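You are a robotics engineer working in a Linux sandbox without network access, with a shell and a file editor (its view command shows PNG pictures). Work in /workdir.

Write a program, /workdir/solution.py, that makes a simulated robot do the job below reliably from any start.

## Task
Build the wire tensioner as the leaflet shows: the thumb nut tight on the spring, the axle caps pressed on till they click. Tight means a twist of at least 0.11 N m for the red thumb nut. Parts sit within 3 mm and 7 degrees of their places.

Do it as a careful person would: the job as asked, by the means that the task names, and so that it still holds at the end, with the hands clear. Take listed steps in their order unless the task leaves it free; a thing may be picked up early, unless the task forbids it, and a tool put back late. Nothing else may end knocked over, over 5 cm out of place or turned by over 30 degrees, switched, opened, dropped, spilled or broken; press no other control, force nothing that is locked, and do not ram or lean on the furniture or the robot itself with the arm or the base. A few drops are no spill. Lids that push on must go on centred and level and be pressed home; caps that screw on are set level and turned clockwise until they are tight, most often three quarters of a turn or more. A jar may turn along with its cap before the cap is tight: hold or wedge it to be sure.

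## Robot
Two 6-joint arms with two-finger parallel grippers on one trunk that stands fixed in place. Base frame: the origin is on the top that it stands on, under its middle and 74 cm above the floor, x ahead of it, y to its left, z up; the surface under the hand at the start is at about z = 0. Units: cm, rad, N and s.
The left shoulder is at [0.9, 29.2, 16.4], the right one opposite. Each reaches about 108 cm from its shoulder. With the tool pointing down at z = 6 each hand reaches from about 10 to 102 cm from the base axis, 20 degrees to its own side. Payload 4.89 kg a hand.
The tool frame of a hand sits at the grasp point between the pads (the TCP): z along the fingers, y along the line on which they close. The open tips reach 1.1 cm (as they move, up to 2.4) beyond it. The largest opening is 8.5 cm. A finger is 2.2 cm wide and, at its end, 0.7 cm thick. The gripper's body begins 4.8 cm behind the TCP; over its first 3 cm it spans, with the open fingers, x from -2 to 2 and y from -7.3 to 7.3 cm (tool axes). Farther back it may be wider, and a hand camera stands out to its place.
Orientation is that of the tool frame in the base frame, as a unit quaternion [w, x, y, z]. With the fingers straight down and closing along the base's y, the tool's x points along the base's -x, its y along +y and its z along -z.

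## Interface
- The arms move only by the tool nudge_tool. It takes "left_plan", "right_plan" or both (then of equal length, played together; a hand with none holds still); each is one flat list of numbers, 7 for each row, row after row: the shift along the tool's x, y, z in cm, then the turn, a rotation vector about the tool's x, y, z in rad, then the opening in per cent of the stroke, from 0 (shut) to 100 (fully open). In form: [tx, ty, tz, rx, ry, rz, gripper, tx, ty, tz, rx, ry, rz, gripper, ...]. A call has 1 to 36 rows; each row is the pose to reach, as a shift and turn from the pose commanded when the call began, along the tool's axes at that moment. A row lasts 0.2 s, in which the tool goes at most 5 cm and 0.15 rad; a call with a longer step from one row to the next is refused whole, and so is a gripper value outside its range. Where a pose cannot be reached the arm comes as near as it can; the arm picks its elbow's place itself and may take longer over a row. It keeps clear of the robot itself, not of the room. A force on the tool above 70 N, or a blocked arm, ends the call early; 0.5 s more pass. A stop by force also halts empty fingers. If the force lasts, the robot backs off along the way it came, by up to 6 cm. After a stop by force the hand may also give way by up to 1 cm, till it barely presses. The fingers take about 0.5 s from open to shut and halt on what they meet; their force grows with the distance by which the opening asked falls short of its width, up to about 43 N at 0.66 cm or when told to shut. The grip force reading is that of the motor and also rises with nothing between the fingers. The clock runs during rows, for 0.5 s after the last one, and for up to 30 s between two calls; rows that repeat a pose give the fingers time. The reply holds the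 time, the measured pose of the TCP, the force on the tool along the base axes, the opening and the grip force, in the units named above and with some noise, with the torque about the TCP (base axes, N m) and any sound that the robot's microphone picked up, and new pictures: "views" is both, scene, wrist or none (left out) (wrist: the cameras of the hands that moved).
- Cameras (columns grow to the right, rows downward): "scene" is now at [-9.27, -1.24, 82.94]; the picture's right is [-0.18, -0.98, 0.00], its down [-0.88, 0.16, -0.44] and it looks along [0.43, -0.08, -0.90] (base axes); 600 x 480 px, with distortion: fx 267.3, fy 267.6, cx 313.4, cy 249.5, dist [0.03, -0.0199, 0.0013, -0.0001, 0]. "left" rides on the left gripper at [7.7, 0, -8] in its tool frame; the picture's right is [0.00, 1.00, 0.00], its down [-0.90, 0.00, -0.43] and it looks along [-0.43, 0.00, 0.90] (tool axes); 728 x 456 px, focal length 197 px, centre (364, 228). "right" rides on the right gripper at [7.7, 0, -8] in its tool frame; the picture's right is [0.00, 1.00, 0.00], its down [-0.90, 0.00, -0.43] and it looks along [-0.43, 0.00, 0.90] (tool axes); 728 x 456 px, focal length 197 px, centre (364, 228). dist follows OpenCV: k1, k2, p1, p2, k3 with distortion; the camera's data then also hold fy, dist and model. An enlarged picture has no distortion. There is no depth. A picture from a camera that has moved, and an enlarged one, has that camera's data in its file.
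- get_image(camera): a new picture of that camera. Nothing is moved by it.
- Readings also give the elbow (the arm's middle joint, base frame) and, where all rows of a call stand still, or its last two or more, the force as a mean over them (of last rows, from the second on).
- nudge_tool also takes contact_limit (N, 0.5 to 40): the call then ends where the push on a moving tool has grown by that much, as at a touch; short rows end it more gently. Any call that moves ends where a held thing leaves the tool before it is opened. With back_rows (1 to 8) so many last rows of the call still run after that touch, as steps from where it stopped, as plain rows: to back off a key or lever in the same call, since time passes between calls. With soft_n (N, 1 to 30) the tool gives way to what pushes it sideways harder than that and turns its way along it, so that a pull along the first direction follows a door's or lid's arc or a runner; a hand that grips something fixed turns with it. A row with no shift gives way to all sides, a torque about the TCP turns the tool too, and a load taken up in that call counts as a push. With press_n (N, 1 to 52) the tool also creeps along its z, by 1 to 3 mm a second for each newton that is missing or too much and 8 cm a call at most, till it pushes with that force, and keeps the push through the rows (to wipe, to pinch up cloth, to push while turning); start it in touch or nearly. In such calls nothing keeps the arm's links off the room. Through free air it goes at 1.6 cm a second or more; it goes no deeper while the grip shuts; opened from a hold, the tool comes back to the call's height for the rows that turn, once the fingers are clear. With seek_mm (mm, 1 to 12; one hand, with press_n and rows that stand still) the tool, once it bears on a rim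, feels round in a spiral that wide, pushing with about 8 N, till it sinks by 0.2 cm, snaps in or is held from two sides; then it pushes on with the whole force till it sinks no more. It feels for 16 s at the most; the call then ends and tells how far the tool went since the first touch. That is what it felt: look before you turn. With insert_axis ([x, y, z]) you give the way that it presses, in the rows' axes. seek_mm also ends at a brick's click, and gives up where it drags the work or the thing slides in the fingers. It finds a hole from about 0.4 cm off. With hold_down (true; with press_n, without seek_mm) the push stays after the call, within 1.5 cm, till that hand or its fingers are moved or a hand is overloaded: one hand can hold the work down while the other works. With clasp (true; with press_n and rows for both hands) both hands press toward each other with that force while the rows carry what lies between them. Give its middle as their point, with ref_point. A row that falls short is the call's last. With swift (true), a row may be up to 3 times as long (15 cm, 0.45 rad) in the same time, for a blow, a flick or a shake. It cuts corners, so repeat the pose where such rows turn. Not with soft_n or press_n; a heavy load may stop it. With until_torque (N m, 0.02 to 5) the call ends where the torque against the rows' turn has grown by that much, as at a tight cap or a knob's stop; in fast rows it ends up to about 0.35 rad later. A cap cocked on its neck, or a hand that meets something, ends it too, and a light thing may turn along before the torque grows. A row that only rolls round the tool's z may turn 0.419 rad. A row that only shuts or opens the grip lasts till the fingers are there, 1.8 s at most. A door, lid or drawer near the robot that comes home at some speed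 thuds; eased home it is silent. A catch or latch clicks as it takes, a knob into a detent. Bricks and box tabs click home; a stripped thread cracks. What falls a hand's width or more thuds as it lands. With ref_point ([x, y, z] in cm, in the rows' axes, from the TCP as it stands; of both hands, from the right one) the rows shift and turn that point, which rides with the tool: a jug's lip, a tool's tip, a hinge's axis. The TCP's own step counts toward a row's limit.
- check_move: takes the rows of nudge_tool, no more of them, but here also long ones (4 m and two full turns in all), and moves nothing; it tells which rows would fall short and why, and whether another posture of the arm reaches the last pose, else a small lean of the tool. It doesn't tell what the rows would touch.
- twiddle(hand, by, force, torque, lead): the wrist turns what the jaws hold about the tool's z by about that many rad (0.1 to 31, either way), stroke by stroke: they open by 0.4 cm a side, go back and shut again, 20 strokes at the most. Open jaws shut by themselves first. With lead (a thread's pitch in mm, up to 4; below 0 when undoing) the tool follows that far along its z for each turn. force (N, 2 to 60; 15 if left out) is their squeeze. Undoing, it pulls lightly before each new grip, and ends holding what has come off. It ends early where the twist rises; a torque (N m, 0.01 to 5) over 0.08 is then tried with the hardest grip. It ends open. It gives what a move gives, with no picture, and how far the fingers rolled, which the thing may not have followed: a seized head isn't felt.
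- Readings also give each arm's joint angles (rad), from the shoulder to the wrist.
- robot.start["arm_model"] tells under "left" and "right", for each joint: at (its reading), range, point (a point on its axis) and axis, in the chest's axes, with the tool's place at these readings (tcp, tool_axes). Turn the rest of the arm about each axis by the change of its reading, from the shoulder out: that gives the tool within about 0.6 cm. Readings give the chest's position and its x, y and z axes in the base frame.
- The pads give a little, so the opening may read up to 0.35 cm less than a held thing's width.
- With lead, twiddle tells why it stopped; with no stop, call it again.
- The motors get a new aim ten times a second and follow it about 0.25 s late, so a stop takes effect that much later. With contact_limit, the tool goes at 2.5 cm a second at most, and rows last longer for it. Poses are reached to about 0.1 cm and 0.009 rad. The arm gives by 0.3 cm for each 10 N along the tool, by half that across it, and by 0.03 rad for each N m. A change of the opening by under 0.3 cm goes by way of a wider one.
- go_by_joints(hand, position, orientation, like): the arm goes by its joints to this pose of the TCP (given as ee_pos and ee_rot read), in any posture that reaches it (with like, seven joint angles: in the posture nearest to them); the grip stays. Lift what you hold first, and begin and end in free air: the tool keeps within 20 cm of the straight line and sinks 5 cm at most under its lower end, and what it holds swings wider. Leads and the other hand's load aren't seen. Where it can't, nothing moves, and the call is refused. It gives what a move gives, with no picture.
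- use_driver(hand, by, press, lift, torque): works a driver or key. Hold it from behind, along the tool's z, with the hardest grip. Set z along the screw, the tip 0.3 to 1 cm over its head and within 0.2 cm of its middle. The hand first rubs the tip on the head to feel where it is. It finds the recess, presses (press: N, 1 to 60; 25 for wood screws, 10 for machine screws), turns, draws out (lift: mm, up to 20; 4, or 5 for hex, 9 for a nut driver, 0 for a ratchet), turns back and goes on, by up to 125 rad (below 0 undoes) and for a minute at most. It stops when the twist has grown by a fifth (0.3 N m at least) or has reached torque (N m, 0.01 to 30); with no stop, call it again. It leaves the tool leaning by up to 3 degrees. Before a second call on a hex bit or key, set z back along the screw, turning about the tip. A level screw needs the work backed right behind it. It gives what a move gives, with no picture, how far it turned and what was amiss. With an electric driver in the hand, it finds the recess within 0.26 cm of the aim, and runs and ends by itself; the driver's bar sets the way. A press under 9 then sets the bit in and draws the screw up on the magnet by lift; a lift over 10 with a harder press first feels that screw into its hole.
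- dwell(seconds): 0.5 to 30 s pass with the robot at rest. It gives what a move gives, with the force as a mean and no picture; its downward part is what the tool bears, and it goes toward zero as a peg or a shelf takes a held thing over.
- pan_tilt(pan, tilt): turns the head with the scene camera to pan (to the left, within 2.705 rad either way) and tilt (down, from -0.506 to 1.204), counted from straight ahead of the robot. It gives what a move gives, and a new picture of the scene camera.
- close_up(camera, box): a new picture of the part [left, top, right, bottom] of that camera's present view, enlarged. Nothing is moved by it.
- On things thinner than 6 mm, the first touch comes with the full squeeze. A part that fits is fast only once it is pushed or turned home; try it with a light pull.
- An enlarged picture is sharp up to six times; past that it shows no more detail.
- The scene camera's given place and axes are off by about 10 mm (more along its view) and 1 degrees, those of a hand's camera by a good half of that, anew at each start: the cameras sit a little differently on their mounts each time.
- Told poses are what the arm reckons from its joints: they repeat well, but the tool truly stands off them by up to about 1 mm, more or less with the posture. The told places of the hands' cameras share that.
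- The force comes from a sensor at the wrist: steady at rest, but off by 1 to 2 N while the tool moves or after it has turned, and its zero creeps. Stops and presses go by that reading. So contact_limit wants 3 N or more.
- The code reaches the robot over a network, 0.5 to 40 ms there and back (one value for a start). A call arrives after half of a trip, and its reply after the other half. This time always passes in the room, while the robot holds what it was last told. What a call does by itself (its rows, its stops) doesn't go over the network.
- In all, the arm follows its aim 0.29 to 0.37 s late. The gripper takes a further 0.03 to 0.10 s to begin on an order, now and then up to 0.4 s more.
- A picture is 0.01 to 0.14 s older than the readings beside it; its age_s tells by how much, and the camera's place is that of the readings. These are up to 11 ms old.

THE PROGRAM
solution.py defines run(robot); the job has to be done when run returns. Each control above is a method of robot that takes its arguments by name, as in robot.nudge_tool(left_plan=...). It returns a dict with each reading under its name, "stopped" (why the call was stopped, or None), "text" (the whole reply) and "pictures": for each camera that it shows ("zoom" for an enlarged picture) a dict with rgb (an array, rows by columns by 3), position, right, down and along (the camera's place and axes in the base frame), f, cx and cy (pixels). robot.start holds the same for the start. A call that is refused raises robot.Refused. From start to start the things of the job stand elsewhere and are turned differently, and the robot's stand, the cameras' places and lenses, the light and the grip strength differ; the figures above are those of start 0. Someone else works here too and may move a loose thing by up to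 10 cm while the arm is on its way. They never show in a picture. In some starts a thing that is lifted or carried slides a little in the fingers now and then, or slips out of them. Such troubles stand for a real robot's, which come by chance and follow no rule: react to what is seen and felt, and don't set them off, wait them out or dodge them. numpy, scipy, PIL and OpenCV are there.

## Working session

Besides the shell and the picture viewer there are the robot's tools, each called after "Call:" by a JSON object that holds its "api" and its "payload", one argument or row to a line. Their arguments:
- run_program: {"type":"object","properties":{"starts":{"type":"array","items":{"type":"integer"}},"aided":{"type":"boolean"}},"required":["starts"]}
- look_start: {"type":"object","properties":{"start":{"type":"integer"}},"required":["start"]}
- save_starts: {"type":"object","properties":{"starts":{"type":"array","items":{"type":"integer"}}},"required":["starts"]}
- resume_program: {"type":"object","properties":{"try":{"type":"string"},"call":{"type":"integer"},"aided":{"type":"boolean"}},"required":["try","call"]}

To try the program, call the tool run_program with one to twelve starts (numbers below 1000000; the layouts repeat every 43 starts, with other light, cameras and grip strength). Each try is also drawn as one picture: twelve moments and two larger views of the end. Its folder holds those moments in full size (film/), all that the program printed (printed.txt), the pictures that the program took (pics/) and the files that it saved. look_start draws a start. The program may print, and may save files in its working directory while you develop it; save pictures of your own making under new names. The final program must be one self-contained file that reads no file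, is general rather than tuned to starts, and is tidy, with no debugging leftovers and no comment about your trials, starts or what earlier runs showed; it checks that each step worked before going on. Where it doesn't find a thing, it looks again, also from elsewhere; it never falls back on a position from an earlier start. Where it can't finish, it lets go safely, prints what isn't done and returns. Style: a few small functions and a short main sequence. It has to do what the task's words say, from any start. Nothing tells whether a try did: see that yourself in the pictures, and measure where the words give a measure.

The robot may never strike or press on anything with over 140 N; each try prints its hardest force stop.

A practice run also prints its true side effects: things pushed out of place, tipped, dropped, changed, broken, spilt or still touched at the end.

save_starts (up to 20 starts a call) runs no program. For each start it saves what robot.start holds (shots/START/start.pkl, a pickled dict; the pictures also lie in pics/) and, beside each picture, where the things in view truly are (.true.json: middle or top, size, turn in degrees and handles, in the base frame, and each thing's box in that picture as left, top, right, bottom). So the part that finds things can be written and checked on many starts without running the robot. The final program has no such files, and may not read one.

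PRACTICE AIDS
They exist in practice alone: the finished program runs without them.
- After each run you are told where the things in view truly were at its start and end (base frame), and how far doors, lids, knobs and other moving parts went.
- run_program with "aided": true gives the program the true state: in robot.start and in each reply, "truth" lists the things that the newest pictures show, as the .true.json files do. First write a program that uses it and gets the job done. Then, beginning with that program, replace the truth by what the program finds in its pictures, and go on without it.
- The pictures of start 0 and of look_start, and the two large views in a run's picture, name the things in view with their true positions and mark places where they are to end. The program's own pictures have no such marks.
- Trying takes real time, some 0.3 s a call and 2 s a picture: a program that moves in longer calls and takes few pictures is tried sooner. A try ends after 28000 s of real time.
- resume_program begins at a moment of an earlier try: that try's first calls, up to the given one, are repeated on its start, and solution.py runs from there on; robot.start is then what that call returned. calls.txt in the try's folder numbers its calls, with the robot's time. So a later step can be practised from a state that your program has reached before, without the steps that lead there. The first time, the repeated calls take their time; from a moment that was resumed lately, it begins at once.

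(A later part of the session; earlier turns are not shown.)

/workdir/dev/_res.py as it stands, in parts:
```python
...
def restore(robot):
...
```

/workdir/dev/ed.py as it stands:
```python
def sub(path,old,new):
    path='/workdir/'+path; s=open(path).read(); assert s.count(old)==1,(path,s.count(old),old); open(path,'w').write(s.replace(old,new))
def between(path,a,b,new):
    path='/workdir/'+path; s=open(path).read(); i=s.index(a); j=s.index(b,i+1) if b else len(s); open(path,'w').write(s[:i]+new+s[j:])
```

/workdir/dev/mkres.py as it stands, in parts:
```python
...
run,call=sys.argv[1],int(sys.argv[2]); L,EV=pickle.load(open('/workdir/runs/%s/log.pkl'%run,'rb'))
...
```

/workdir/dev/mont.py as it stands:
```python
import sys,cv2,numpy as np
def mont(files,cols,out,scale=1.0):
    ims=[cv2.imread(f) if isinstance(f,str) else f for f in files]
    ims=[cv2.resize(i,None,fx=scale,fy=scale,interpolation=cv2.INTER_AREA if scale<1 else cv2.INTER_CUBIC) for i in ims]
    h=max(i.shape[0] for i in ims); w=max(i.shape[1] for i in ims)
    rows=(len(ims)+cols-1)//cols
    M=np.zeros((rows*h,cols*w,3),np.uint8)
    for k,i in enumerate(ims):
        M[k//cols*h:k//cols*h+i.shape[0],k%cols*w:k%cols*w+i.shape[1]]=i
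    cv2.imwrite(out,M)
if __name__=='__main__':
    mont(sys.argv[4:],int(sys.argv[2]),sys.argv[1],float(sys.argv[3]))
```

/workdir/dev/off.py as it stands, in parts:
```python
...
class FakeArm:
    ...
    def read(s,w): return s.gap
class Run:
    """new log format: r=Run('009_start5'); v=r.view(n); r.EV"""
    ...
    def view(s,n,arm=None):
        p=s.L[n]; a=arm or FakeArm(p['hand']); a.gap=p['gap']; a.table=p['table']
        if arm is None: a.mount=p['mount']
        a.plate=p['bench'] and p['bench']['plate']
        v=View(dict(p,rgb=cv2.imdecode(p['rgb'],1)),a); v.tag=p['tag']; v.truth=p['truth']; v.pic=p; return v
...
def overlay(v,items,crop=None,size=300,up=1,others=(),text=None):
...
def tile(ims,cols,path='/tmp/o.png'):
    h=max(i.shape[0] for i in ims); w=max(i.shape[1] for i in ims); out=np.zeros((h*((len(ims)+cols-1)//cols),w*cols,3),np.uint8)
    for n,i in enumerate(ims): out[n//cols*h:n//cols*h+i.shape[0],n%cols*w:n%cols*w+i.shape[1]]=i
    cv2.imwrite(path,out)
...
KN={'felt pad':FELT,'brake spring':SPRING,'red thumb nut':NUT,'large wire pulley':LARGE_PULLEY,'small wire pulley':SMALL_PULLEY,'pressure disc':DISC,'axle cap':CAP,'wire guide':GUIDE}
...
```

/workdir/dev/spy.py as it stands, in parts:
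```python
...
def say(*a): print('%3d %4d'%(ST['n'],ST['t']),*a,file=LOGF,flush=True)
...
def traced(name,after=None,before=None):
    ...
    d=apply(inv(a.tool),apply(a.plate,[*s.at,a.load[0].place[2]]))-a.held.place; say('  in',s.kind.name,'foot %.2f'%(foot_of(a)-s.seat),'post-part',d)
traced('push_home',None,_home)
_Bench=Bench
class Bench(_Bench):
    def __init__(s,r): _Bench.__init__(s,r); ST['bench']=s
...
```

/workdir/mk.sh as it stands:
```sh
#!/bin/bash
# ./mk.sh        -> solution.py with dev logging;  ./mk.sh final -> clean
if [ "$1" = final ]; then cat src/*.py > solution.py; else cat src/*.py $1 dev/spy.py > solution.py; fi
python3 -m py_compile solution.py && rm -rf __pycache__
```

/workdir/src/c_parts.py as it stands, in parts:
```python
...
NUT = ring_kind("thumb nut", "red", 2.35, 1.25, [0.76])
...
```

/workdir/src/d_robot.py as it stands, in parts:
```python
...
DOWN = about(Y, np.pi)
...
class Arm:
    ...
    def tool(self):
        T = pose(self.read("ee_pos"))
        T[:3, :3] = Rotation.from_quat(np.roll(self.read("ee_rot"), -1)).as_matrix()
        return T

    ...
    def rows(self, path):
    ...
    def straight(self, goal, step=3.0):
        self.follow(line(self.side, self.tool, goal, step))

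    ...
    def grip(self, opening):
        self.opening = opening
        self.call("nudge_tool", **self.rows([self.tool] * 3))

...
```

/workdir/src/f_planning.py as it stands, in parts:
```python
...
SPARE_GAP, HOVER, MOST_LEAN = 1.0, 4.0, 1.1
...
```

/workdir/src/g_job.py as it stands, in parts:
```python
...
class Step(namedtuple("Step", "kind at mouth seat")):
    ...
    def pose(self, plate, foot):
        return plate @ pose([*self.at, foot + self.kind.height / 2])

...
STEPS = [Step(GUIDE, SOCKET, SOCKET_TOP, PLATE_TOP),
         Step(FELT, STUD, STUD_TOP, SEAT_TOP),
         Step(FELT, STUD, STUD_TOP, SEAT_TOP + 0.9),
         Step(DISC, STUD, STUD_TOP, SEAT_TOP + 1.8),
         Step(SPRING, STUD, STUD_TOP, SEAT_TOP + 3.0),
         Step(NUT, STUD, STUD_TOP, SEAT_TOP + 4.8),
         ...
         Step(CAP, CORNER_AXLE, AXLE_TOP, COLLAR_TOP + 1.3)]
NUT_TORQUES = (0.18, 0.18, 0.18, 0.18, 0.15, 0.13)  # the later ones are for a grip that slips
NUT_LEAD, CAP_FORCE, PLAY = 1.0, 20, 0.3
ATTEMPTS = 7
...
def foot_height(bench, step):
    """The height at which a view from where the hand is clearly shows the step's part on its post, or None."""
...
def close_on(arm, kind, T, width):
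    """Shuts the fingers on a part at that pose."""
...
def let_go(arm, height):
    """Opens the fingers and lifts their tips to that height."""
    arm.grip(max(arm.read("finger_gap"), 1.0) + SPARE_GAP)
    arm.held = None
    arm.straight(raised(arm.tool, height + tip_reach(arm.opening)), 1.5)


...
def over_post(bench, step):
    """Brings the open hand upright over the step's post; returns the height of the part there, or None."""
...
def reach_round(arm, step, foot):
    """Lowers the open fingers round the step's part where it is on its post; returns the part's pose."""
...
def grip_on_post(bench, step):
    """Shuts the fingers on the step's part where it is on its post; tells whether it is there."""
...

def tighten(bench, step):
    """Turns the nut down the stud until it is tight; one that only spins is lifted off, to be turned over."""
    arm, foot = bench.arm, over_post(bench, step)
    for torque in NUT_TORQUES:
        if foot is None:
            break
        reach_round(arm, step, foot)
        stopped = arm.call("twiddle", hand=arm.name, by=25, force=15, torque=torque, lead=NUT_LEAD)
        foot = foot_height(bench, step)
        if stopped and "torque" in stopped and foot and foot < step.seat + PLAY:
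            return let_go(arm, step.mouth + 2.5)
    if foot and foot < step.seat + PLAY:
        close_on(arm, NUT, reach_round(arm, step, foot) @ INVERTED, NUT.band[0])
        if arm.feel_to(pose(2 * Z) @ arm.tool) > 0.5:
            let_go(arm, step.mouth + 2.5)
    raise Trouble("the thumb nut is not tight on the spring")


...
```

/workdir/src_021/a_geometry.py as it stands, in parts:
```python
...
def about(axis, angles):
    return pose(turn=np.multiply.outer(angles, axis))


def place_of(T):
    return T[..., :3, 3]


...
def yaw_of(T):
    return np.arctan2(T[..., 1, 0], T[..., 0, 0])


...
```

```bash
cd /workdir; python3 dev/sm.py 028 2>&1 | cut -c1-200
```

```text
## 028_start66 418  808 END done 10 real 1256 pics 130
    0 setup >L >R
    94 guide 0.58 held0.00/0.29 seek fNone/0.41 f-0.05/0.44 fNone/0.41
    132 pad 0.62 >L 0.67 f-0.05/0.46
    170 pad 0.68 f0.1/0.51
    195 disc 0.45 f0.15/0.52
    220 spring >R 0.52 fNone/0.37 fNone/0.36 fNone/0.35
    260 nut 0.59 f0.55/0.72 f0.3/0.67 f0.05/0.68 f0.05/0.73
    302 pulley 0.60 f-0.05/0.67
    330 pulley >L 0.54 f0.0/0.65
    362 cap 0.59 snap f0.15/0.63
    389 cap 0.62 snap f0.0/0.61
## 028_start67 381  755 END done 10 real 1191 pics 123
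    0 setup >L >R
    94 guide 0.34 f-0.1/0.50
    120 pad 0.66 p14/l14 f0.0/0.47
    146 pad 0.70 f-0.15/0.46
    171 disc 0.53 f0.15/0.43
    196 spring 0.53 nr p14/l14 fNone/0.33 fNone/0.39 f0.15/0.52
    232 nut 0.70 f0.65/0.77 f0.2/0.69 f-0.05/0.69 f0.0/0.73
    273 pulley 0.66 p15/l14 f-0.05/0.72
    298 pulley >L 0.65 f0.0/0.67
    327 cap 0.62 snap f0.0/0.65
    353 cap 0.67 p15/l14 snap f0.0/0.66
## 028_start68 442  810 END done 10 real 1293 pics 137
    0 setup >L >R
    94 guide >L 0.53 held0.02/0.32 f-0.05/0.44
    126 pad 0.69 held0.25/0.38 f-0.05/0.45
    153 pad 0.64 seek fNone/0.38 fNone/0.39 fNone/0.36
    191 disc 0.51 f0.15/0.51
    215 spring 0.37 p44/l45 f0.7/0.46 fNone/0.36 f0.25/0.50
    251 nut 0.64 LOST 
        !!268 put_on/carry_over/travel : the left arm did not get there: stopped in row 8 (left hand): the held thing left the tool; the commanded pose is now the measured one
    271 nut fNone/0.07 0.68 0.33 0.63 f0.6/0.74 f0.35/0.73 f0.15/0.74 f0.0/0.73
    331 pulley 0.59 f0.05/0.67
    359 pulley 0.59 seek f0.0/0.66
    386 cap 0.60 snap f0.0/0.65
    413 cap 0.64 snap f0.0/0.64
## 028_start69 450  876 END done 10 real 1373 pics 143
    0 setup >L >R
    94 guide 0.57 fNone/0.42 f-0.05/0.46 f-0.1/0.45
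    133 pad 0.62 seek fNone/0.37 fNone/0.39 f-0.1/0.46
    170 pad 0.62 held0.06/0.29 seek fNone/0.36 fNone/0.38 fNone/0.34
    207 disc 0.54 f0.05/0.48
    231 spring 0.50 f-0.05/0.56
    255 nut 0.71 
        !!265 fetch/pick_up : the thumb nut has been moved
    268 nut fNone/0.09 none 0.69 0.67 >L 0.66 f0.65/0.76 f0.4/0.79 f0.15/0.80 f0.0/0.74
    344 pulley 0.61 f0.0/0.67
    369 pulley 0.62 f0.1/0.68
    393 cap 0.69 p14/l14 snap f0.0/0.64
    421 cap 0.57 snap f-0.05/0.64
## 028_start71 426  833 END done 10 real 1331 pics 135
    0 setup >L >R
    96 guide 0.45 f-0.05/0.50
    121 pad 0.65 f-0.05/0.42
    146 pad 0.69 >L 0.67 p14/l15 fNone/0.41 fNone/0.41 fNone/0.33
    195 disc 0.52 p0/l13 fNone/0.38 fNone/0.39 fNone/0.36
    231 spring >R 0.46 fNone/0.34 fNone/0.29 fNone/0.31
    271 nut >L 0.67 f0.6/0.73 f0.3/0.77 f0.1/0.78 f0.05/0.74
    317 pulley 0.57 f-0.05/0.68
    342 pulley 0.60 f0.0/0.69
    370 cap 0.62 snap f0.05/0.62
    397 cap 0.59 snap f0.05/0.63
## 028_start72 403  770 END done 10 real 1161 pics 128
    0 setup >L >R
    94 guide 0.39 held0.00/0.32 f-0.15/0.46
    119 pad 0.70 held0.00/0.27 f-0.1/0.52
    146 pad 0.67 fNone/0.39 fNone/0.38 fNone/0.37
    184 disc >L 0.58 f0.0/0.54
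    213 spring >R 0.48 fNone/0.38 fNone/0.41 f0.35/0.43
    253 nut 0.62 f0.55/0.70 f0.3/0.71 f0.05/0.70 f0.05/0.72
    294 pulley >L 0.62 f-0.05/0.66
    323 pulley 0.59 f0.0/0.66
    348 cap 0.61 snap f0.1/0.62
    374 cap 0.59 snap f0.0/0.63
## 028_start73 407  827 END done 10 real 1329 pics 127
    0 setup >L >R
    94 guide 0.54 held0.00/0.31 f0.15/0.47
    119 pad 0.68 f-0.05/0.46
    144 pad 0.63 f0.0/0.48
    169 disc 0.54 f0.0/0.54
    196 spring 0.21BAD(err [0.25 0.31 0.23] true tilt 0 t22) 0.56 held0.02/0.31 f0.35/0.46 fNone/0.41 fNone/0.39
    239 nut >L 0.70 f0.7/0.79 f0.4/0.74 f0.2/0.74 f0.1/0.72
    285 pulley 0.64 >R 0.66 f0.1/0.74
    323 pulley 0.64 SEEK? f-0.1/0.65
    350 cap 0.62 snap f0.0/0.60
    377 cap 0.63 snap f0.0/0.60
## 028_start75 381  743 END done 10 real 1225 pics 120
    0 setup >L >R
    94 guide 0.55 f-0.05/0.51
    120 pad 0.62 f-0.1/0.55
    144 pad 0.64 f-0.05/0.44
    169 disc 0.48 seek f0.25/0.55
    196 spring 0.58 held0.05/0.32 held0.00/0.32 f0.05/0.46
    221 nut 0.68BAD(err [-0.03 -0.01 -0.18] true tilt 30 t22) p0/l23 seek f0.7/0.78 f0.3/0.69 f0.0/0.69 f-0.05/0.74
    264 pulley >L 0.57 f0.0/0.68
    293 pulley 0.68 0.67 f0.0/0.67
    326 cap 0.66 snap f0.05/0.62
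    352 cap 0.64 p30/l29 snap f-0.05/0.64
```

```bash
cd /workdir; grep -h "twiddle" runs/028_start*/log.txt | cut -c1-260 | head -30; python3 - <<'EOF'
exec(open('/workdir/dev/off.py').read())
ims=[]
for s in (66,67,68,69,71,72,73,75):
    r=Run('028_start%d'%s); n=max(p['n'] for p in r.L if p['tag'].endswith('track_plate')); v=r.view(n)
    ims.append(overlay(v,[],crop=(place_of(v.arm.plate)+2.5*Z,8),size=320,text=str(s)))
tile(ims,4)
EOF
```

```text
298  640     twiddle ['hand', 'by', 'force', 'torque', 'lead'] the twist at the wrist rose to the torque asked for [28.42, 2.04, 9.67]
269  596     twiddle ['hand', 'by', 'force', 'torque', 'lead'] the twist at the wrist rose to the torque asked for [28.35, 2.01, 9.63]
327  658     twiddle ['hand', 'by', 'force', 'torque', 'lead'] the twist at the wrist rose to the torque asked for [28.39, 2.06, 9.8]
340  726     twiddle ['hand', 'by', 'force', 'torque', 'lead'] the twist at the wrist rose to the torque asked for [28.34, 2.11, 9.74]
313  683     twiddle ['hand', 'by', 'force', 'torque', 'lead'] the twist at the wrist rose to the torque asked for [23.31, 17.13, 9.75]
290  613     twiddle ['hand', 'by', 'force', 'torque', 'lead'] the twist at the wrist rose to the torque asked for [28.41, 2.05, 9.61]
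281  622     twiddle ['hand', 'by', 'force', 'torque', 'lead'] the twist at the wrist rose to the torque asked for [28.33, 12.1, 9.78]
260  568     twiddle ['hand', 'by', 'force', 'torque', 'lead'] the twist at the wrist rose to the torque asked for [28.45, 1.97, 9.67]
```

View /tmp/o.png

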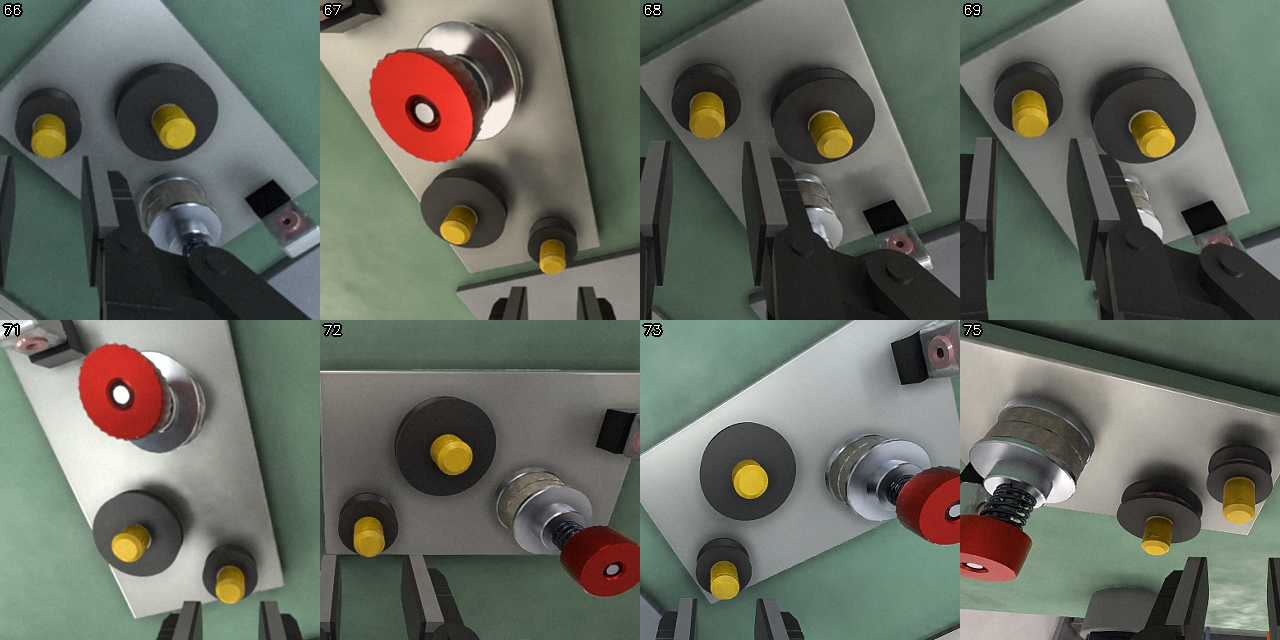

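```bash
cd /workdir; grep -n "" runs/028_start68/log.txt | sed -n '/251 /,/296 /p' | cut -c1-220 | head -40
```

```text
75:251  413   foot 0.25 0.50 pic 81
76:251  413 ===== thumb nut real 669
77:258  422   renew #7 inspect 0.6s thumb nut 0.64 [ 12.3 -12.5   0.6] tilt 0 err [ 0.01 -0.03 -0.07] true tilt 0
78:258  422   way ('left', 0) 1.3s
79:265  432   held 0.07 [ 0.06  0.03 -0.  ] [-0.    0.02  0.  ] 0.72 pic 85 err [0.04 0.05 0.07]
80:266  434   pick (array([0.14, 0.03, 2.03]), 'pitch 1', 'lean 0', 'gap', 2.36, 31.8)
81:268  436     nudge_t [] row 8 (left hand): the held thing left the tool [22.06, -3.65, 9.87]
82:268  436 !! TROUBLE in build/put_on/carry_over/travel : the left arm did not get there: stopped in row 8 (left hand): the held thing left the tool; the commanded pose is now the measured one
83:271  440 ===== thumb nut real 698
84:274  443   plate [0.02 0.04] 0.001 0.60 pic 86
85:275  443   foot None 0.07 pic 87
86:283  455   renew #8 inspect 1.6s thumb nut 0.68 [ 14.2 -10.8   0.6] tilt 0 err [ 0.04 -0.03 -0.07] true tilt 0 | large pulley 0.65 [13.4  2.5  0.6] tilt 0 err [ 0.06 -0.02  0.  ] true tilt 0 | small pulley 0.63 [ 35.7
87:290  465   renew #9 inspect 1.8s thumb nut 0.33 [17.4 -5.1  0.6] tilt 0 err [ 0.02 -0.21 -0.07] true tilt 0
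88:297  475   renew #10 inspect 3.6s thumb nut 0.63 [18.3 -3.5  0.6] tilt 0 err [ 0.1  -0.01 -0.07] true tilt 0
89:297  475   way ('left', 0) 1.7s
90:304  489   held 0.03 [-0.    0.03 -0.  ] [0.   0.01 0.  ] 0.70 pic 94 err [ 0.04 -0.01  0.08]
91:305  491   pick (array([0.04, 0.03, 2.01]), 'pitch 0', 'lean 0', 'gap', 2.36, 31.8)
92:308  493   held 0.00 [0. 0. 0.] [-0. -0. -0.] 0.67 pic 95 err [0.04 0.02 0.06]
93:309  493   plate [0.01 0.01] -0.000 0.59 pic 96
94:311  496     nudge_t ['contact_limit'] row 6 (left hand): touch [28.43, 2.01, 10.2]
95:311  496   in thumb nut foot 0.57 post-part [ 0. -0. -0.]
96:316  500   plate [ 0.01 -0.02] -0.001 0.57 pic 97
97:317  500   foot 0.6 0.74 pic 98
98:320  563   plate [-0.01  0.01] -0.001 0.53 pic 99
99:321  563   foot 0.35 0.73 pic 100
100:324  624   plate [-0.01  0.03] 0.002 0.51 pic 101
101:325  624   foot 0.15 0.74 pic 102
102:327  658     twiddle ['hand', 'by', 'force', 'torque', 'lead'] the twist at the wrist rose to the torque asked for [28.39, 2.06, 9.8]
103:328  658   plate [-0.01  0.01] 0.003 0.58 pic 103
104:329  658   foot 0.0 0.73 pic 104
105:331  661 ===== large pulley real 1078
106:338  672   renew #11 inspect 1.6s large pulley 0.59 [13.3  2.5  0.6] tilt 0 err [ 0.04 -0.02  0.  ] true tilt 0
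107:338  672   way ('left', 0) 1.7s
108:345  687   held 0.06 [ 0.04  0.05 -0.  ] [-0. -0.  0.] 0.59 pic 108 err [0.05 0.03 0.  ]
109:346  689   pick (array([-0.25,  0.05,  1.78]), 'pitch 0', 'lean 0', 'gap', 4.32, 31.2)
110:349  691   held 0.00 [0. 0. 0.] [-0.  0. -0.] 0.47 pic 109 err [0.12 0.08 0.04]
111:350  691   plate [-0.03  0.01] -0.000 0.62 pic 110
112:352  694     nudge_t ['contact_limit'] row 5 (left hand): touch [25.18, -2.84, 6.93]
113:353  696   in large pulley foot 0.99 post-part [-0.07 -0.04 -0.  ]
114:358  702   plate [0.02 0.  ] -0.000 0.55 pic 111
```

```bash
cd /workdir; cat > /tmp/body.py <<'EOF'
def devrun(robot):
    bench=restore(robot); arm=bench.arm; step=STEPS[5]
    print(grip_on_post(bench,step))
    def state():
        r=robot.dwell(seconds=0.5); t=robot.get_image(camera=arm.name)['truth']
        return r[arm.name+'_ft_torque'][2],[(x['yaw'],x['centre'][2]) for x in t if 'nut' in x['name']],[x['yaw'] for x in t if 'plate' in x['name']],round(np.degrees(yaw_of(arm.tool@DOWN)),1)
    print(state())
    for k in range(9):
        arm.call('nudge_tool',**arm.rows([arm.tool@about(Z,0.03)]*2)); s=state(); print(s)
        if abs(s[0])>0.3: break
EOF
python3 dev/mkres.py 028_start68 329 /tmp/body.py; ./mk.sh dev/_res.py
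```

```text
(no output)
```

Call:
{"api": "resume_program", "payload": {
  "try": "028_start68",
  "call": 329,
  "aided": true
}}

```text
start 68: the program ran to its end; ended at 685 s after 38 calls; force stops 0; side effects: tensioner nut is still touched; picture: runs/029_start68/film.png
truly, at the start (base frame, cm): felt pad middle [40.7, 23.7, 0.5], turned -103.0 degrees; felt pad middle [25.7, 21.8, 1.3], turned -115.0 degrees; pressure disc middle [8.6, 11.2, 0.6], turned 106.0 degrees; large wire pulley middle [13.3, 2.5, 0.6], turned 19.0 degrees; small wire pulley middle [35.7, -18.9, 1.4], turned 96.0 degrees; wire guide middle [14.1, -20.2, 1.8], turned 169.0 degrees; red thumb nut middle [12.3, -12.5, 0.7], turned 34.0 degrees; axle cap middle [20.8, -13.9, 1.6], turned 7.0 degrees; axle cap middle [29.8, -28.7, 1.6], turned -105.0 degrees; tensioner leaflet middle [52.4, -3.1, 13.3], turned -86.0 degrees; pulley board middle [28.9, -23.4, 1.1], turned -89.0 degrees; brake board middle [27.0, 20.5, 0.8], turned -90.0 degrees; varnish tin middle [64.0, 52.0, 6.0], turned -78.0 degrees
truly, at the end (base frame, cm): felt pad middle [28.4, 2.1, 2.6], turned -101.0 degrees; felt pad middle [28.4, 2.1, 3.5], turned -139.0 degrees; pressure disc middle [28.4, 2.0, 4.6], turned 117.0 degrees; brake spring middle [28.4, 2.1, 6.1], turned -154.0 degrees; large wire pulley middle [13.3, 2.5, 0.6], turned 19.0 degrees; small wire pulley middle [35.7, -18.9, 1.4], turned 96.0 degrees; wire guide middle [24.6, 5.6, 3.4], turned -91.0 degrees; red thumb nut middle [28.4, 2.1, 7.6], turned 21.0 degrees; axle cap middle [20.8, -13.9, 1.6], turned 7.0 degrees; axle cap middle [29.8, -28.7, 1.6], turned -105.0 degrees; tensioner plate middle [27.0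, -0.9, 4.1], turned -90.0 degrees; brake board middle [27.0, 20.5, 0.8], turned -90.0 degrees; tensioner leaflet middle [52.4, -3.1, 13.3], turned -86.0 degrees; pulley board middle [28.9, -23.4, 1.1], turned -89.0 degrees
True
(0.02, [(34.0, 7.6)], [-90.0], np.float64(-67.4))
(0.07, [(33.0, 7.6)], [-90.0], np.float64(-68.7))
(0.09, [(31.0, 7.6)], [-90.0], np.float64(-70.8))
(0.1, [(30.0, 7.6)], [-90.0], np.float64(-72.2))
(0.09, [(28.0, 7.6)], [-90.0], np.float64(-74.0))
(0.12, [(26.0, 7.6)], [-90.0], np.float64(-75.6))
(0.11, [(25.0, 7.6)], [-90.0], np.float64(-77.5))
(0.14, [(23.0, 7.6)], [-90.0], np.float64(-79.2))
(0.1, [(22.0, 7.6)], [-90.0], np.float64(-80.6))
(0.12, [(21.0, 7.6)], [-90.0], np.float64(-82.6))
```

```bash
cd /workdir; cat > /tmp/body.py <<'EOF'
def devrun(robot):
    bench=restore(robot); arm=bench.arm; step=STEPS[5]
    print(grip_on_post(bench,step))
    def state():
        r=robot.dwell(seconds=1.0); t=robot.get_image(camera=arm.name)['truth']
        return '%.2f'%r[arm.name+'_ft_torque'][2],r[arm.name+'_force'],[x['yaw'] for x in t if 'nut' in x['name']],[x['yaw'] for x in t if 'plate' in x['name']],'%.1f'%np.degrees(yaw_of(arm.tool@DOWN))
    print(*state())
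    print(arm.reply['text'][:900])
    for k in range(16):
        st=arm.call('nudge_tool',**arm.rows([arm.tool@about(Z,a) for a in (0.05,0.1,0.15,0.15)])); s=state(); print(*s,arm.read('ft_torque')[2],st,re.findall('heard.*',arm.reply['text']))
EOF
python3 dev/mkres.py 028_start68 329 /tmp/body.py; ./mk.sh dev/_res.py
```

```text
(no output)
```

Call:
{"api": "resume_program", "payload": {
  "try": "028_start68",
  "call": 329,
  "aided": true
}}

```text
start 68: the program ran to its end; ended at 715 s after 59 calls; force stops 0; side effects: tensioner nut is still touched; picture: runs/030_start68/film.png
truly, at the start (base frame, cm): felt pad middle [40.7, 23.7, 0.5], turned -103.0 degrees; felt pad middle [25.7, 21.8, 1.3], turned -115.0 degrees; pressure disc middle [8.6, 11.2, 0.6], turned 106.0 degrees; large wire pulley middle [13.3, 2.5, 0.6], turned 19.0 degrees; small wire pulley middle [35.7, -18.9, 1.4], turned 96.0 degrees; wire guide middle [14.1, -20.2, 1.8], turned 169.0 degrees; red thumb nut middle [12.3, -12.5, 0.7], turned 34.0 degrees; axle cap middle [20.8, -13.9, 1.6], turned 7.0 degrees; axle cap middle [29.8, -28.7, 1.6], turned -105.0 degrees; tensioner leaflet middle [52.4, -3.1, 13.3], turned -86.0 degrees; pulley board middle [28.9, -23.4, 1.1], turned -89.0 degrees; brake board middle [27.0, 20.5, 0.8], turned -90.0 degrees; varnish tin middle [64.0, 52.0, 6.0], turned -78.0 degrees
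truly, at the end (base frame, cm): felt pad middle [28.4, 2.1, 2.6], turned -101.0 degrees; felt pad middle [28.5, 2.1, 3.5], turned -139.0 degrees; pressure disc middle [28.4, 2.0, 4.6], turned 116.0 degrees; brake spring middle [28.4, 2.1, 6.1], turned -154.0 degrees; large wire pulley middle [13.3, 2.5, 0.6], turned 19.0 degrees; small wire pulley middle [35.7, -18.9, 1.4], turned 96.0 degrees; wire guide middle [24.6, 5.6, 3.4], turned -91.0 degrees; red thumb nut middle [28.4, 2.1, 7.6], turned 13.0 degrees; axle cap middle [20.8, -13.9, 1.6], turned 7.0 degrees; axle cap middle [29.8, -28.7, 1.6], turned -105.0 degrees; tensioner plate middle [27.0, -0.9, 4.1], turned -90.0 degrees; brake board middle [27.0, 20.5, 0.8], turned -90.0 degrees; tensioner leaflet middle [52.4, -3.1, 13.3], turned -86.0 degrees; pulley board middle [28.9, -23.4, 1.1], turned -89.0 degrees
True
0.03 [-1.8, -1.3, 3.1] [34.0] [-90.0] -67.7
t: 666.1
left_ee_pos: [28.42, 2.03, 9.65]
left_ee_rot: [0.002, 0.557, 0.831, -0.002]
left_force: [-1.9, -0.5, 3.2]
left_mean force: [-1.46, -0.71, 2.44]
left_ft_torque: [-0.01, 0.01, 0.02]
left_finger_gap: 2.36
left_grip_force: 32.0
left_joint angles: [0.761, 0.082, 0.0, 2.178, 2.265, 1.567, -0.421]
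left_elbow: [8.0, 39.09, 58.78]
right_ee_pos: [-5.71, -19.16, 71.01]
right_ee_rot: [0.001, -0.681, 0.732, 0.0]
right_force: [5.8, -2.1, -0.7]
right_mean force: [5.73, -1.97, -0.25]
right_ft_torque: [0.27, 0.98, -0.01]
right_finger_gap: 8.51
right_grip_force: 0.0
right_joint angles: [1.496, -0.063, 0.0, 0.443, 0.382, 1.573, -0.003]
right_elbow: [5.08, -44.6, 58.81]
left joints allow a turn about the tool's z of: [2.618, -3.316]
chest position: [-0.01, -0.0, 16.39]
chest axes: [[1.0, 0.0, 0.0], [0.0, 1.0, 0.0], [0.0, 0.0, 1.0]]
0.10 [-0.8, 0.0, 0.5] [26.0] [-90.0] -75.9 0.21 None []
0.15 [-1.5, -0.1, 1.3] [20.0] [-90.0] -84.3 0.19 None []
0.05 [-2.2, 0.2, 1.0] [18.0] [-90.0] -92.9 0.16 None []
0.04 [-1.3, -0.2, 0.1] [18.0] [-90.0] -101.4 0.05 None []
0.11 [-1.5, -0.3, 1.1] [17.0] [-90.0] -110.0 0.25 None []
0.09 [-0.5, -2.3, 0.4] [17.0] [-90.0] -118.6 0.19 None []
0.10 [-1.0, -1.6, 0.7] [17.0] [-90.0] -127.2 0.19 None []
0.13 [-1.8, -1.3, 0.6] [16.0] [-90.0] -135.8 0.26 None []
0.08 [-1.0, -1.5, 0.7] [15.0] [-90.0] -144.6 0.18 None []
0.08 [-3.4, 0.1, 2.5] [15.0] [-90.0] -153.2 0.14 None []
0.12 [-1.4, -1.5, 0.9] [15.0] [-90.0] -161.5 0.22 None []
0.08 [-2.3, -1.4, 1.0] [14.0] [-90.0] -170.5 0.15 None []
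0.13 [-2.9, -1.3, 1.6] [14.0] [-90.0] -178.6 0.23 None []
0.03 [-2.0, -2.1, 0.6] [13.0] [-90.0] 172.5 0.19 None []
0.05 [-2.4, -0.9, 0.5] [13.0] [-90.0] 163.9 0.14 None []
0.10 [-2.6, -1.5, 0.8] [13.0] [-90.0] 155.8 0.26 None []
```

```bash
cd /workdir; cat > /tmp/body.py <<'EOF'
def devrun(robot):
    bench=restore(robot); arm=bench.arm; step=STEPS[5]
    print(grip_on_post(bench,step))
    def state():
        t=robot.get_image(camera=arm.name)['truth']
        return [x['yaw'] for x in t if 'nut' in x['name']],'%.1f'%np.degrees(yaw_of(arm.tool@DOWN))
    print('zero',[robot.dwell(seconds=0.5)[arm.name+'_ft_torque'][2] for _ in range(8)])
    for a in [-0.1]*14+[0.1]*20:
        st=arm.call('nudge_tool',**arm.rows([arm.tool@about(Z,a)])); print(a,arm.read('ft_torque')[2],*state(),st,re.findall('heard.*',arm.reply['text']))
EOF
python3 dev/mkres.py 028_start68 329 /tmp/body.py; ./mk.sh dev/_res.py
```

```text
(no output)
```

Call:
{"api": "resume_program", "payload": {
  "try": "028_start68",
  "call": 329,
  "aided": true
}}

```text
start 68: the program ran to its end; ended at 702 s after 85 calls; force stops 0; side effects: tensioner nut is still touched; picture: runs/031_start68/film.png
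truly, at the start (base frame, cm): felt pad middle [40.7, 23.7, 0.5], turned -103.0 degrees; felt pad middle [25.7, 21.8, 1.3], turned -115.0 degrees; pressure disc middle [8.6, 11.2, 0.6], turned 106.0 degrees; large wire pulley middle [13.3, 2.5, 0.6], turned 19.0 degrees; small wire pulley middle [35.7, -18.9, 1.4], turned 96.0 degrees; wire guide middle [14.1, -20.2, 1.8], turned 169.0 degrees; red thumb nut middle [12.3, -12.5, 0.7], turned 34.0 degrees; axle cap middle [20.8, -13.9, 1.6], turned 7.0 degrees; axle cap middle [29.8, -28.7, 1.6], turned -105.0 degrees; tensioner leaflet middle [52.4, -3.1, 13.3], turned -86.0 degrees; pulley board middle [28.9, -23.4, 1.1], turned -89.0 degrees; brake board middle [27.0, 20.5, 0.8], turned -90.0 degrees; varnish tin middle [64.0, 52.0, 6.0], turned -78.0 degrees
truly, at the end (base frame, cm): felt pad middle [28.4, 2.1, 2.6], turned -101.0 degrees; felt pad middle [28.5, 2.1, 3.5], turned -139.0 degrees; pressure disc middle [28.4, 2.0, 4.6], turned 116.0 degrees; brake spring middle [28.4, 2.1, 6.1], turned -154.0 degrees; large wire pulley middle [13.3, 2.5, 0.6], turned 19.0 degrees; small wire pulley middle [35.7, -18.9, 1.4], turned 96.0 degrees; wire guide middle [24.6, 5.6, 3.4], turned -91.0 degrees; red thumb nut middle [28.4, 2.1, 7.6], turned 18.0 degrees; axle cap middle [20.8, -13.9, 1.6], turned 7.0 degrees; axle cap middle [29.8, -28.7, 1.6], turned -105.0 degrees; tensioner plate middle [27.0, -0.9, 4.1], turned -90.0 degrees; brake board middle [27.0, 20.5, 0.8], turned -90.0 degrees; tensioner leaflet middle [52.4, -3.1, 13.3], turned -86.0 degrees; pulley board middle [28.9, -23.4, 1.1], turned -89.0 degrees
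True
zero [0.03, 0.02, 0.02, 0.03, 0.04, 0.04, 0.04, 0.03]
-0.1 -0.12 [40.0] -62.0 None []
-0.1 -0.03 [45.0] -56.3 None []
-0.1 -0.04 [51.0] -50.6 None []
-0.1 0.05 [57.0] -44.6 None []
-0.1 -0.03 [63.0] -38.9 None []
-0.1 -0.03 [68.0] -33.0 None []
-0.1 -0.02 [74.0] -27.4 None []
-0.1 -0.01 [80.0] -21.6 None []
-0.1 -0.02 [86.0] -15.7 None []
-0.1 -0.02 [91.0] -10.3 None []
-0.1 -0.03 [97.0] -4.4 None []
-0.1 -0.05 [102.0] 1.1 None []
-0.1 0.01 [108.0] 7.2 None []
-0.1 -0.02 [114.0] 12.7 None []
0.1 0.01 [109.0] 7.3 None []
0.1 0.0 [103.0] 1.7 None []
0.1 -0.01 [97.0] -4.4 None []
0.1 0.03 [91.0] -10.1 None []
0.1 0.02 [85.0] -16.0 None []
0.1 0.03 [80.0] -21.3 None []
0.1 0.04 [74.0] -27.2 None []
0.1 0.04 [68.0] -33.0 None []
0.1 0.03 [62.0] -38.8 None []
0.1 0.06 [57.0] -44.7 None []
0.1 0.1 [51.0] -49.9 None []
0.1 0.1 [45.0] -55.8 None []
0.1 0.12 [40.0] -61.3 None []
0.1 0.17 [34.0] -67.2 None []
0.1 0.21 [29.0] -72.8 None []
0.1 0.24 [23.0] -78.2 None []
0.1 0.34 [20.0] -84.0 None []
0.1 0.29 [18.0] -89.8 None []
0.1 0.22 [18.0] -95.5 None []
0.1 0.15 [18.0] -101.8 None []
```

```bash
cd /workdir; grep -n "NUT_TORQUES" -r src dev/*.py | cut -c1-160; cat > /tmp/e.py <<'EOF'
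from ed import *
sub('src/g_job.py','''NUT_TORQUES = (0.18, 0.18, 0.18, 0.18, 0.15, 0.13)  # the later ones are for a grip that slips
''','''TIGHT, FIRM = 0.13, 0.18  # N m: the least twist that passes for the nut, and the twist aimed at
''')
s=open('src/g_job.py').read()
a=s.index('def tighten(bench, step):'); b=s.index('    if foot and foot < step.seat + PLAY:\n        close_on(arm, NUT')
s=s[:a]+'''def last_turn(arm):
    """Turns the nut on in small steps until it resists firmly; returns the twist that the wrist felt last."""
    arm.call("dwell", seconds=0.5)
    zero, twists = arm.read("ft_torque")[2], [0]
    arm.grip(0)
    while len(twists) < 9 and np.mean(twists[-2:]) < FIRM:
        arm.call("nudge_tool", **arm.rows([arm.tool @ about(Z, 0.08)]))
        twists.append(arm.read("ft_torque")[2] - zero)
    arm.grip(NUT.band[0] + SPARE_GAP)
    return np.mean(twists[-3:]) if np.mean(twists[-2:]) < FIRM else np.mean(twists[-2:])


def tighten(bench, step):
    """Turns the nut down the stud until it is tight; one that only spins is lifted off, to be turned over."""
    arm, foot = bench.arm, over_post(bench, step)
    for _ in range(6):
        if foot is None:
            break
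        reach_round(arm, step, foot)
        start = arm.tool
        stopped = arm.call("twiddle", hand=arm.name, by=25, force=15, torque=TIGHT, lead=NUT_LEAD)
        arm.straight(pose((arm.tool[2, 3] - start[2, 3]) * Z) @ start)
        foot = foot_height(bench, step)
        if stopped and foot and foot < step.seat + PLAY and last_turn(arm) > TIGHT:
            return let_go(arm, step.mouth + 2.5)
'''+s[b:]
open('src/g_job.py','w').write(s)
EOF
PYTHONPATH=/workdir/dev python3 /tmp/e.py; grep -n "twiddle" runs/0[0-2]*/log.txt | sed 's/.*lead.\] //' | sed 's/\[.*//' | sort | uniq -c; python3 - <<'EOF'
exec(open('/workdir/dev/off.py').read())
for s in (66,67,68,69,71,72,73,75):
    r=Run('028_start%d'%s)
    ys=[round(np.degrees(yaw_of(r.view(p['n']).tool@DOWN))) for p in r.L if 'tighten' in p['tag'] and p['tag'].endswith('foot_height')]
    last={}
    for p in r.L[-12:]:
        for t in p['truth'] or []:
            if t['name'] in KN and t['centre'][2]>2.3: last[t['name']]=t['tilt']
    print(s,ys,[p['gap'] for p in r.L if 'tighten' in p['tag'] and p['tag'].endswith('foot_height')],last)
EOF
```

```text
src/g_job.py:32:NUT_TORQUES = (0.18, 0.18, 0.18, 0.18, 0.15, 0.13)  # the later ones are for a grip that slips
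src/g_job.py:470:    for torque in NUT_TORQUES:
      1 it turns too hard, or the strokes slip, at about 0.25 N m 
      1 runs/008_start3/log.txt:142:twiddle z 10.51 F 
      1 runs/008_start3/log.txt:162:twiddle z 10.25 F 
      1 runs/008_start3/log.txt:182:   STOP 202 twiddle the twist at the wrist rose to the torque asked for
      1 runs/008_start3/log.txt:183:twiddle z 10.14 F 
     58 the twist at the wrist rose to the torque asked for 
66 [22, -108, -108, 63] [3.44, 3.56, 3.56, 3.53] {'felt pad': 0, 'pressure disc': 0, 'brake spring': 0, 'large wire pulley': 0, 'small wire pulley': 0, 'wire guide': 0, 'red thumb nut': 0, 'axle cap': 0}
67 [-180, -99, -99, 34] [3.33, 3.52, 3.52, 3.55] {'felt pad': 0, 'pressure disc': 0, 'brake spring': 0, 'large wire pulley': 0, 'small wire pulley': 0, 'wire guide': 0, 'red thumb nut': 0, 'axle cap': 0}
68 [-112, 167, 167, -78] [3.37, 3.67, 3.56, 3.6] {'felt pad': 0, 'pressure disc': 0, 'brake spring': 0, 'large wire pulley': 0, 'small wire pulley': 0, 'wire guide': 0, 'red thumb nut': 0, 'axle cap': 0}
69 [-112, 168, 168, -88] [3.36, 3.55, 3.55, 3.55] {'felt pad': 0, 'pressure disc': 0, 'brake spring': 0, 'large wire pulley': 0, 'small wire pulley': 0, 'wire guide': 0, 'red thumb nut': 0, 'axle cap': 0}
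71 [45, 174, -175, -113] [3.39, 3.57, 3.57, 3.57] {'felt pad': 0, 'pressure disc': 0, 'brake spring': 0, 'large wire pulley': 0, 'small wire pulley': 0, 'wire guide': 0, 'red thumb nut': 0, 'axle cap': 0}
72 [-67, -107, -107, -31] [3.35, 3.69, 3.69, 3.63] {'felt pad': 0, 'pressure disc': 0, 'brake spring': 0, 'large wire pulley': 0, 'small wire pulley': 0, 'wire guide': 0, 'red thumb nut': 0, 'axle cap': 0}
73 [-158, 173, 174, -118] [3.41, 3.56, 3.56, 3.56] {'felt pad': 0, 'pressure disc': 0, 'brake spring': 0, 'large wire pulley': 0, 'small wire pulley': 0, 'wire guide': 0, 'red thumb nut': 0, 'axle cap': 0}
75 [158, -102, -102, 10] [3.34, 3.69, 3.57, 3.61] {'felt pad': 0, 'pressure disc': 0, 'brake spring': 0, 'large wire pulley': 0, 'small wire pulley': 0, 'wire guide': 0, 'red thumb nut': 0, 'axle cap': 0}
```

```bash
cd /workdir; cat > /tmp/e.py <<'EOF'
from ed import *
sub('src/g_job.py','''returns the twist that the wrist felt last."""''','''returns the twist that the wrist felt."""''')
sub('src/g_job.py','''about(Z, 0.08)]))''','''about(Z, 0.06)]))''')
sub('src/g_job.py','''    return np.mean(twists[-3:]) if np.mean(twists[-2:]) < FIRM else np.mean(twists[-2:])
''','''    return np.convolve(twists, [0.5, 0.5]).max()
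''')
sub('src/g_job.py','''        stopped = arm.call("twiddle", hand=arm.name, by=25, force=15, torque=TIGHT, lead=NUT_LEAD)
''','''        arm.call("twiddle", hand=arm.name, by=25, force=15, torque=FIRM, lead=NUT_LEAD)
''')
sub('src/g_job.py','''        if stopped and foot and foot''','''        if foot and foot''')
sub('dev/spy.py','''traced('push_home',None,_home)
''','''traced('push_home',None,_home)
traced('last_turn',lambda r,x,a:say('  twist %.2f'%r,'steps',ST['n']-x-3),lambda a:ST['n'])
''')
EOF
PYTHONPATH=/workdir/dev python3 /tmp/e.py; sed -n '/^def last_turn/,/^def make_fast/p' src/g_job.py; cat dev/sm.py; grep -n "twiddle\|ft_torque\|dwell" dev/mock.py; ./mk.sh
```

```text
def last_turn(arm):
    """Turns the nut on in small steps until it resists firmly; returns the twist that the wrist felt."""
    arm.call("dwell", seconds=0.5)
    zero, twists = arm.read("ft_torque")[2], [0]
    arm.grip(0)
    while len(twists) < 9 and np.mean(twists[-2:]) < FIRM:
        arm.call("nudge_tool", **arm.rows([arm.tool @ about(Z, 0.06)]))
        twists.append(arm.read("ft_torque")[2] - zero)
    arm.grip(NUT.band[0] + SPARE_GAP)
    return np.convolve(twists, [0.5, 0.5]).max()


def tighten(bench, step):
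    """Turns the nut down the stud until it is tight; one that only spins is lifted off, to be turned over."""
    arm, foot = bench.arm, over_post(bench, step)
    for _ in range(6):
        if foot is None:
            break
        reach_round(arm, step, foot)
        start = arm.tool
        arm.call("twiddle", hand=arm.name, by=25, force=15, torque=FIRM, lead=NUT_LEAD)
        arm.straight(pose((arm.tool[2, 3] - start[2, 3]) * Z) @ start)
        foot = foot_height(bench, step)
        if foot and foot < step.seat + PLAY and last_turn(arm) > TIGHT:
            return let_go(arm, step.mouth + 2.5)
    if foot and foot < step.seat + PLAY:
        close_on(arm, NUT, reach_round(arm, step, foot) @ INVERTED, NUT.band[0])
        if arm.feel_to(pose(2 * Z) @ arm.tool) > 0.5:
            let_go(arm, step.mouth + 2.5)
    raise Trouble("the thumb nut is not tight on the spring")


def make_fast(bench, step):
"""summary of runs: python3 dev/sm.py 012 [-v]"""
import sys,glob,re
for d in sorted(glob.glob('/workdir/runs/%s*'%sys.argv[1])):
    L=open(d+'/log.txt').read().split('\n'); print('##',d.split('/')[-1],L[-2][:60]); cur='0 setup'; row=[]; nr=0
    def flush():
        if row: print('   ',cur,' '.join(row))
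    for l in L:
        m=l[9:].strip(); c=l[:4].strip()
        if m.startswith('====='): flush(); cur=c+' '+m[6:].split(' real')[0].split()[-1]; row=[]
        elif m.startswith('!!'): row.append('\n        !!%s %s'%(c,m[14:].replace('build/','')))
        elif m.startswith('use'): row.append('>'+m[4].upper())
        elif m.startswith('way'):
            if ', 0)' not in m: row.append(m.split(')')[0][4:]+')')
        elif m.startswith('no route'): row.append('nr')
        elif m.startswith('check'): row.append('chk')
        elif 'seek_mm' in m: row.append('seek' if 'sank' in m else 'SEEK?')
        elif 'left the tool' in m: row.append('LOST')
        elif 'thud' in m or 'crack' in m: row.append(m[m.index('heard'):][:20])
        elif m.startswith('held'):
            x=float(m.split()[1]); s=float(m.split(' pic')[0].split()[-1])
            if x>0.22 or s<0.33: row.append('held%.2f/%.2f'%(x,s))
        elif m.startswith('pick'):
            g=re.search(r"pitch (\d+)', 'lean (\d+)",m)
            if g and (int(g[1])>3 or int(g[2])>3): row.append('p%s/l%s'%g.groups())
        elif m.startswith('foot'): row.append('f%s/%s'%tuple(m.split()[1:3]))
        elif m.startswith('plate'):
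            s=float(m.split(' pic')[0].split()[-1])
            if s<0.45: row.append('plate%.2f'%s)
        elif m.startswith('renew') and 'inspect' in m:
            f=m.split('s ',1)[1].split(' | ') if 's ' in m else []
            k=[x for x in f if cur.split()[-1] in x]
            g=k and re.match(r'.*? (0\.\d\d) .*tilt (\d+) (FALSE|err \[(.*)\] true tilt (\d+))?',k[0])
            if not g: row.append('none')
            else:
                bad=g[3]=='FALSE' or g[4] and (max(abs(float(x)) for x in g[4].split())>0.22 or min(abs(int(g[2])-int(g[5])),abs(180-int(g[2])-int(g[5])) if cur.split()[-1] not in('cap','disc','guide') else 99)>5)
                row.append(g[1]+('BAD(%s t%s)'%(g[3],g[2]) if bad else ''))
        elif m.startswith('renew') and cur!='0 setup': row.append('survey')
        elif m.startswith('calibrate') and 'False' in m: row.append('CALFAIL')
        elif 'Error' in l: row.append(l)
        if 'snap' in m: row.append('snap')
    flush()
```

```bash
cd /workdir; python3 - <<'EOF'
s=open('dev/sm.py').read()
s=s.replace("        elif m.startswith('foot')","        elif m.startswith('twist'): row.append('T%s/%s'%(m.split()[1],m.split()[3]))\n        elif m.startswith('foot')")
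open('dev/sm.py','w').write(s)
EOF
```

```text
(no output)
```

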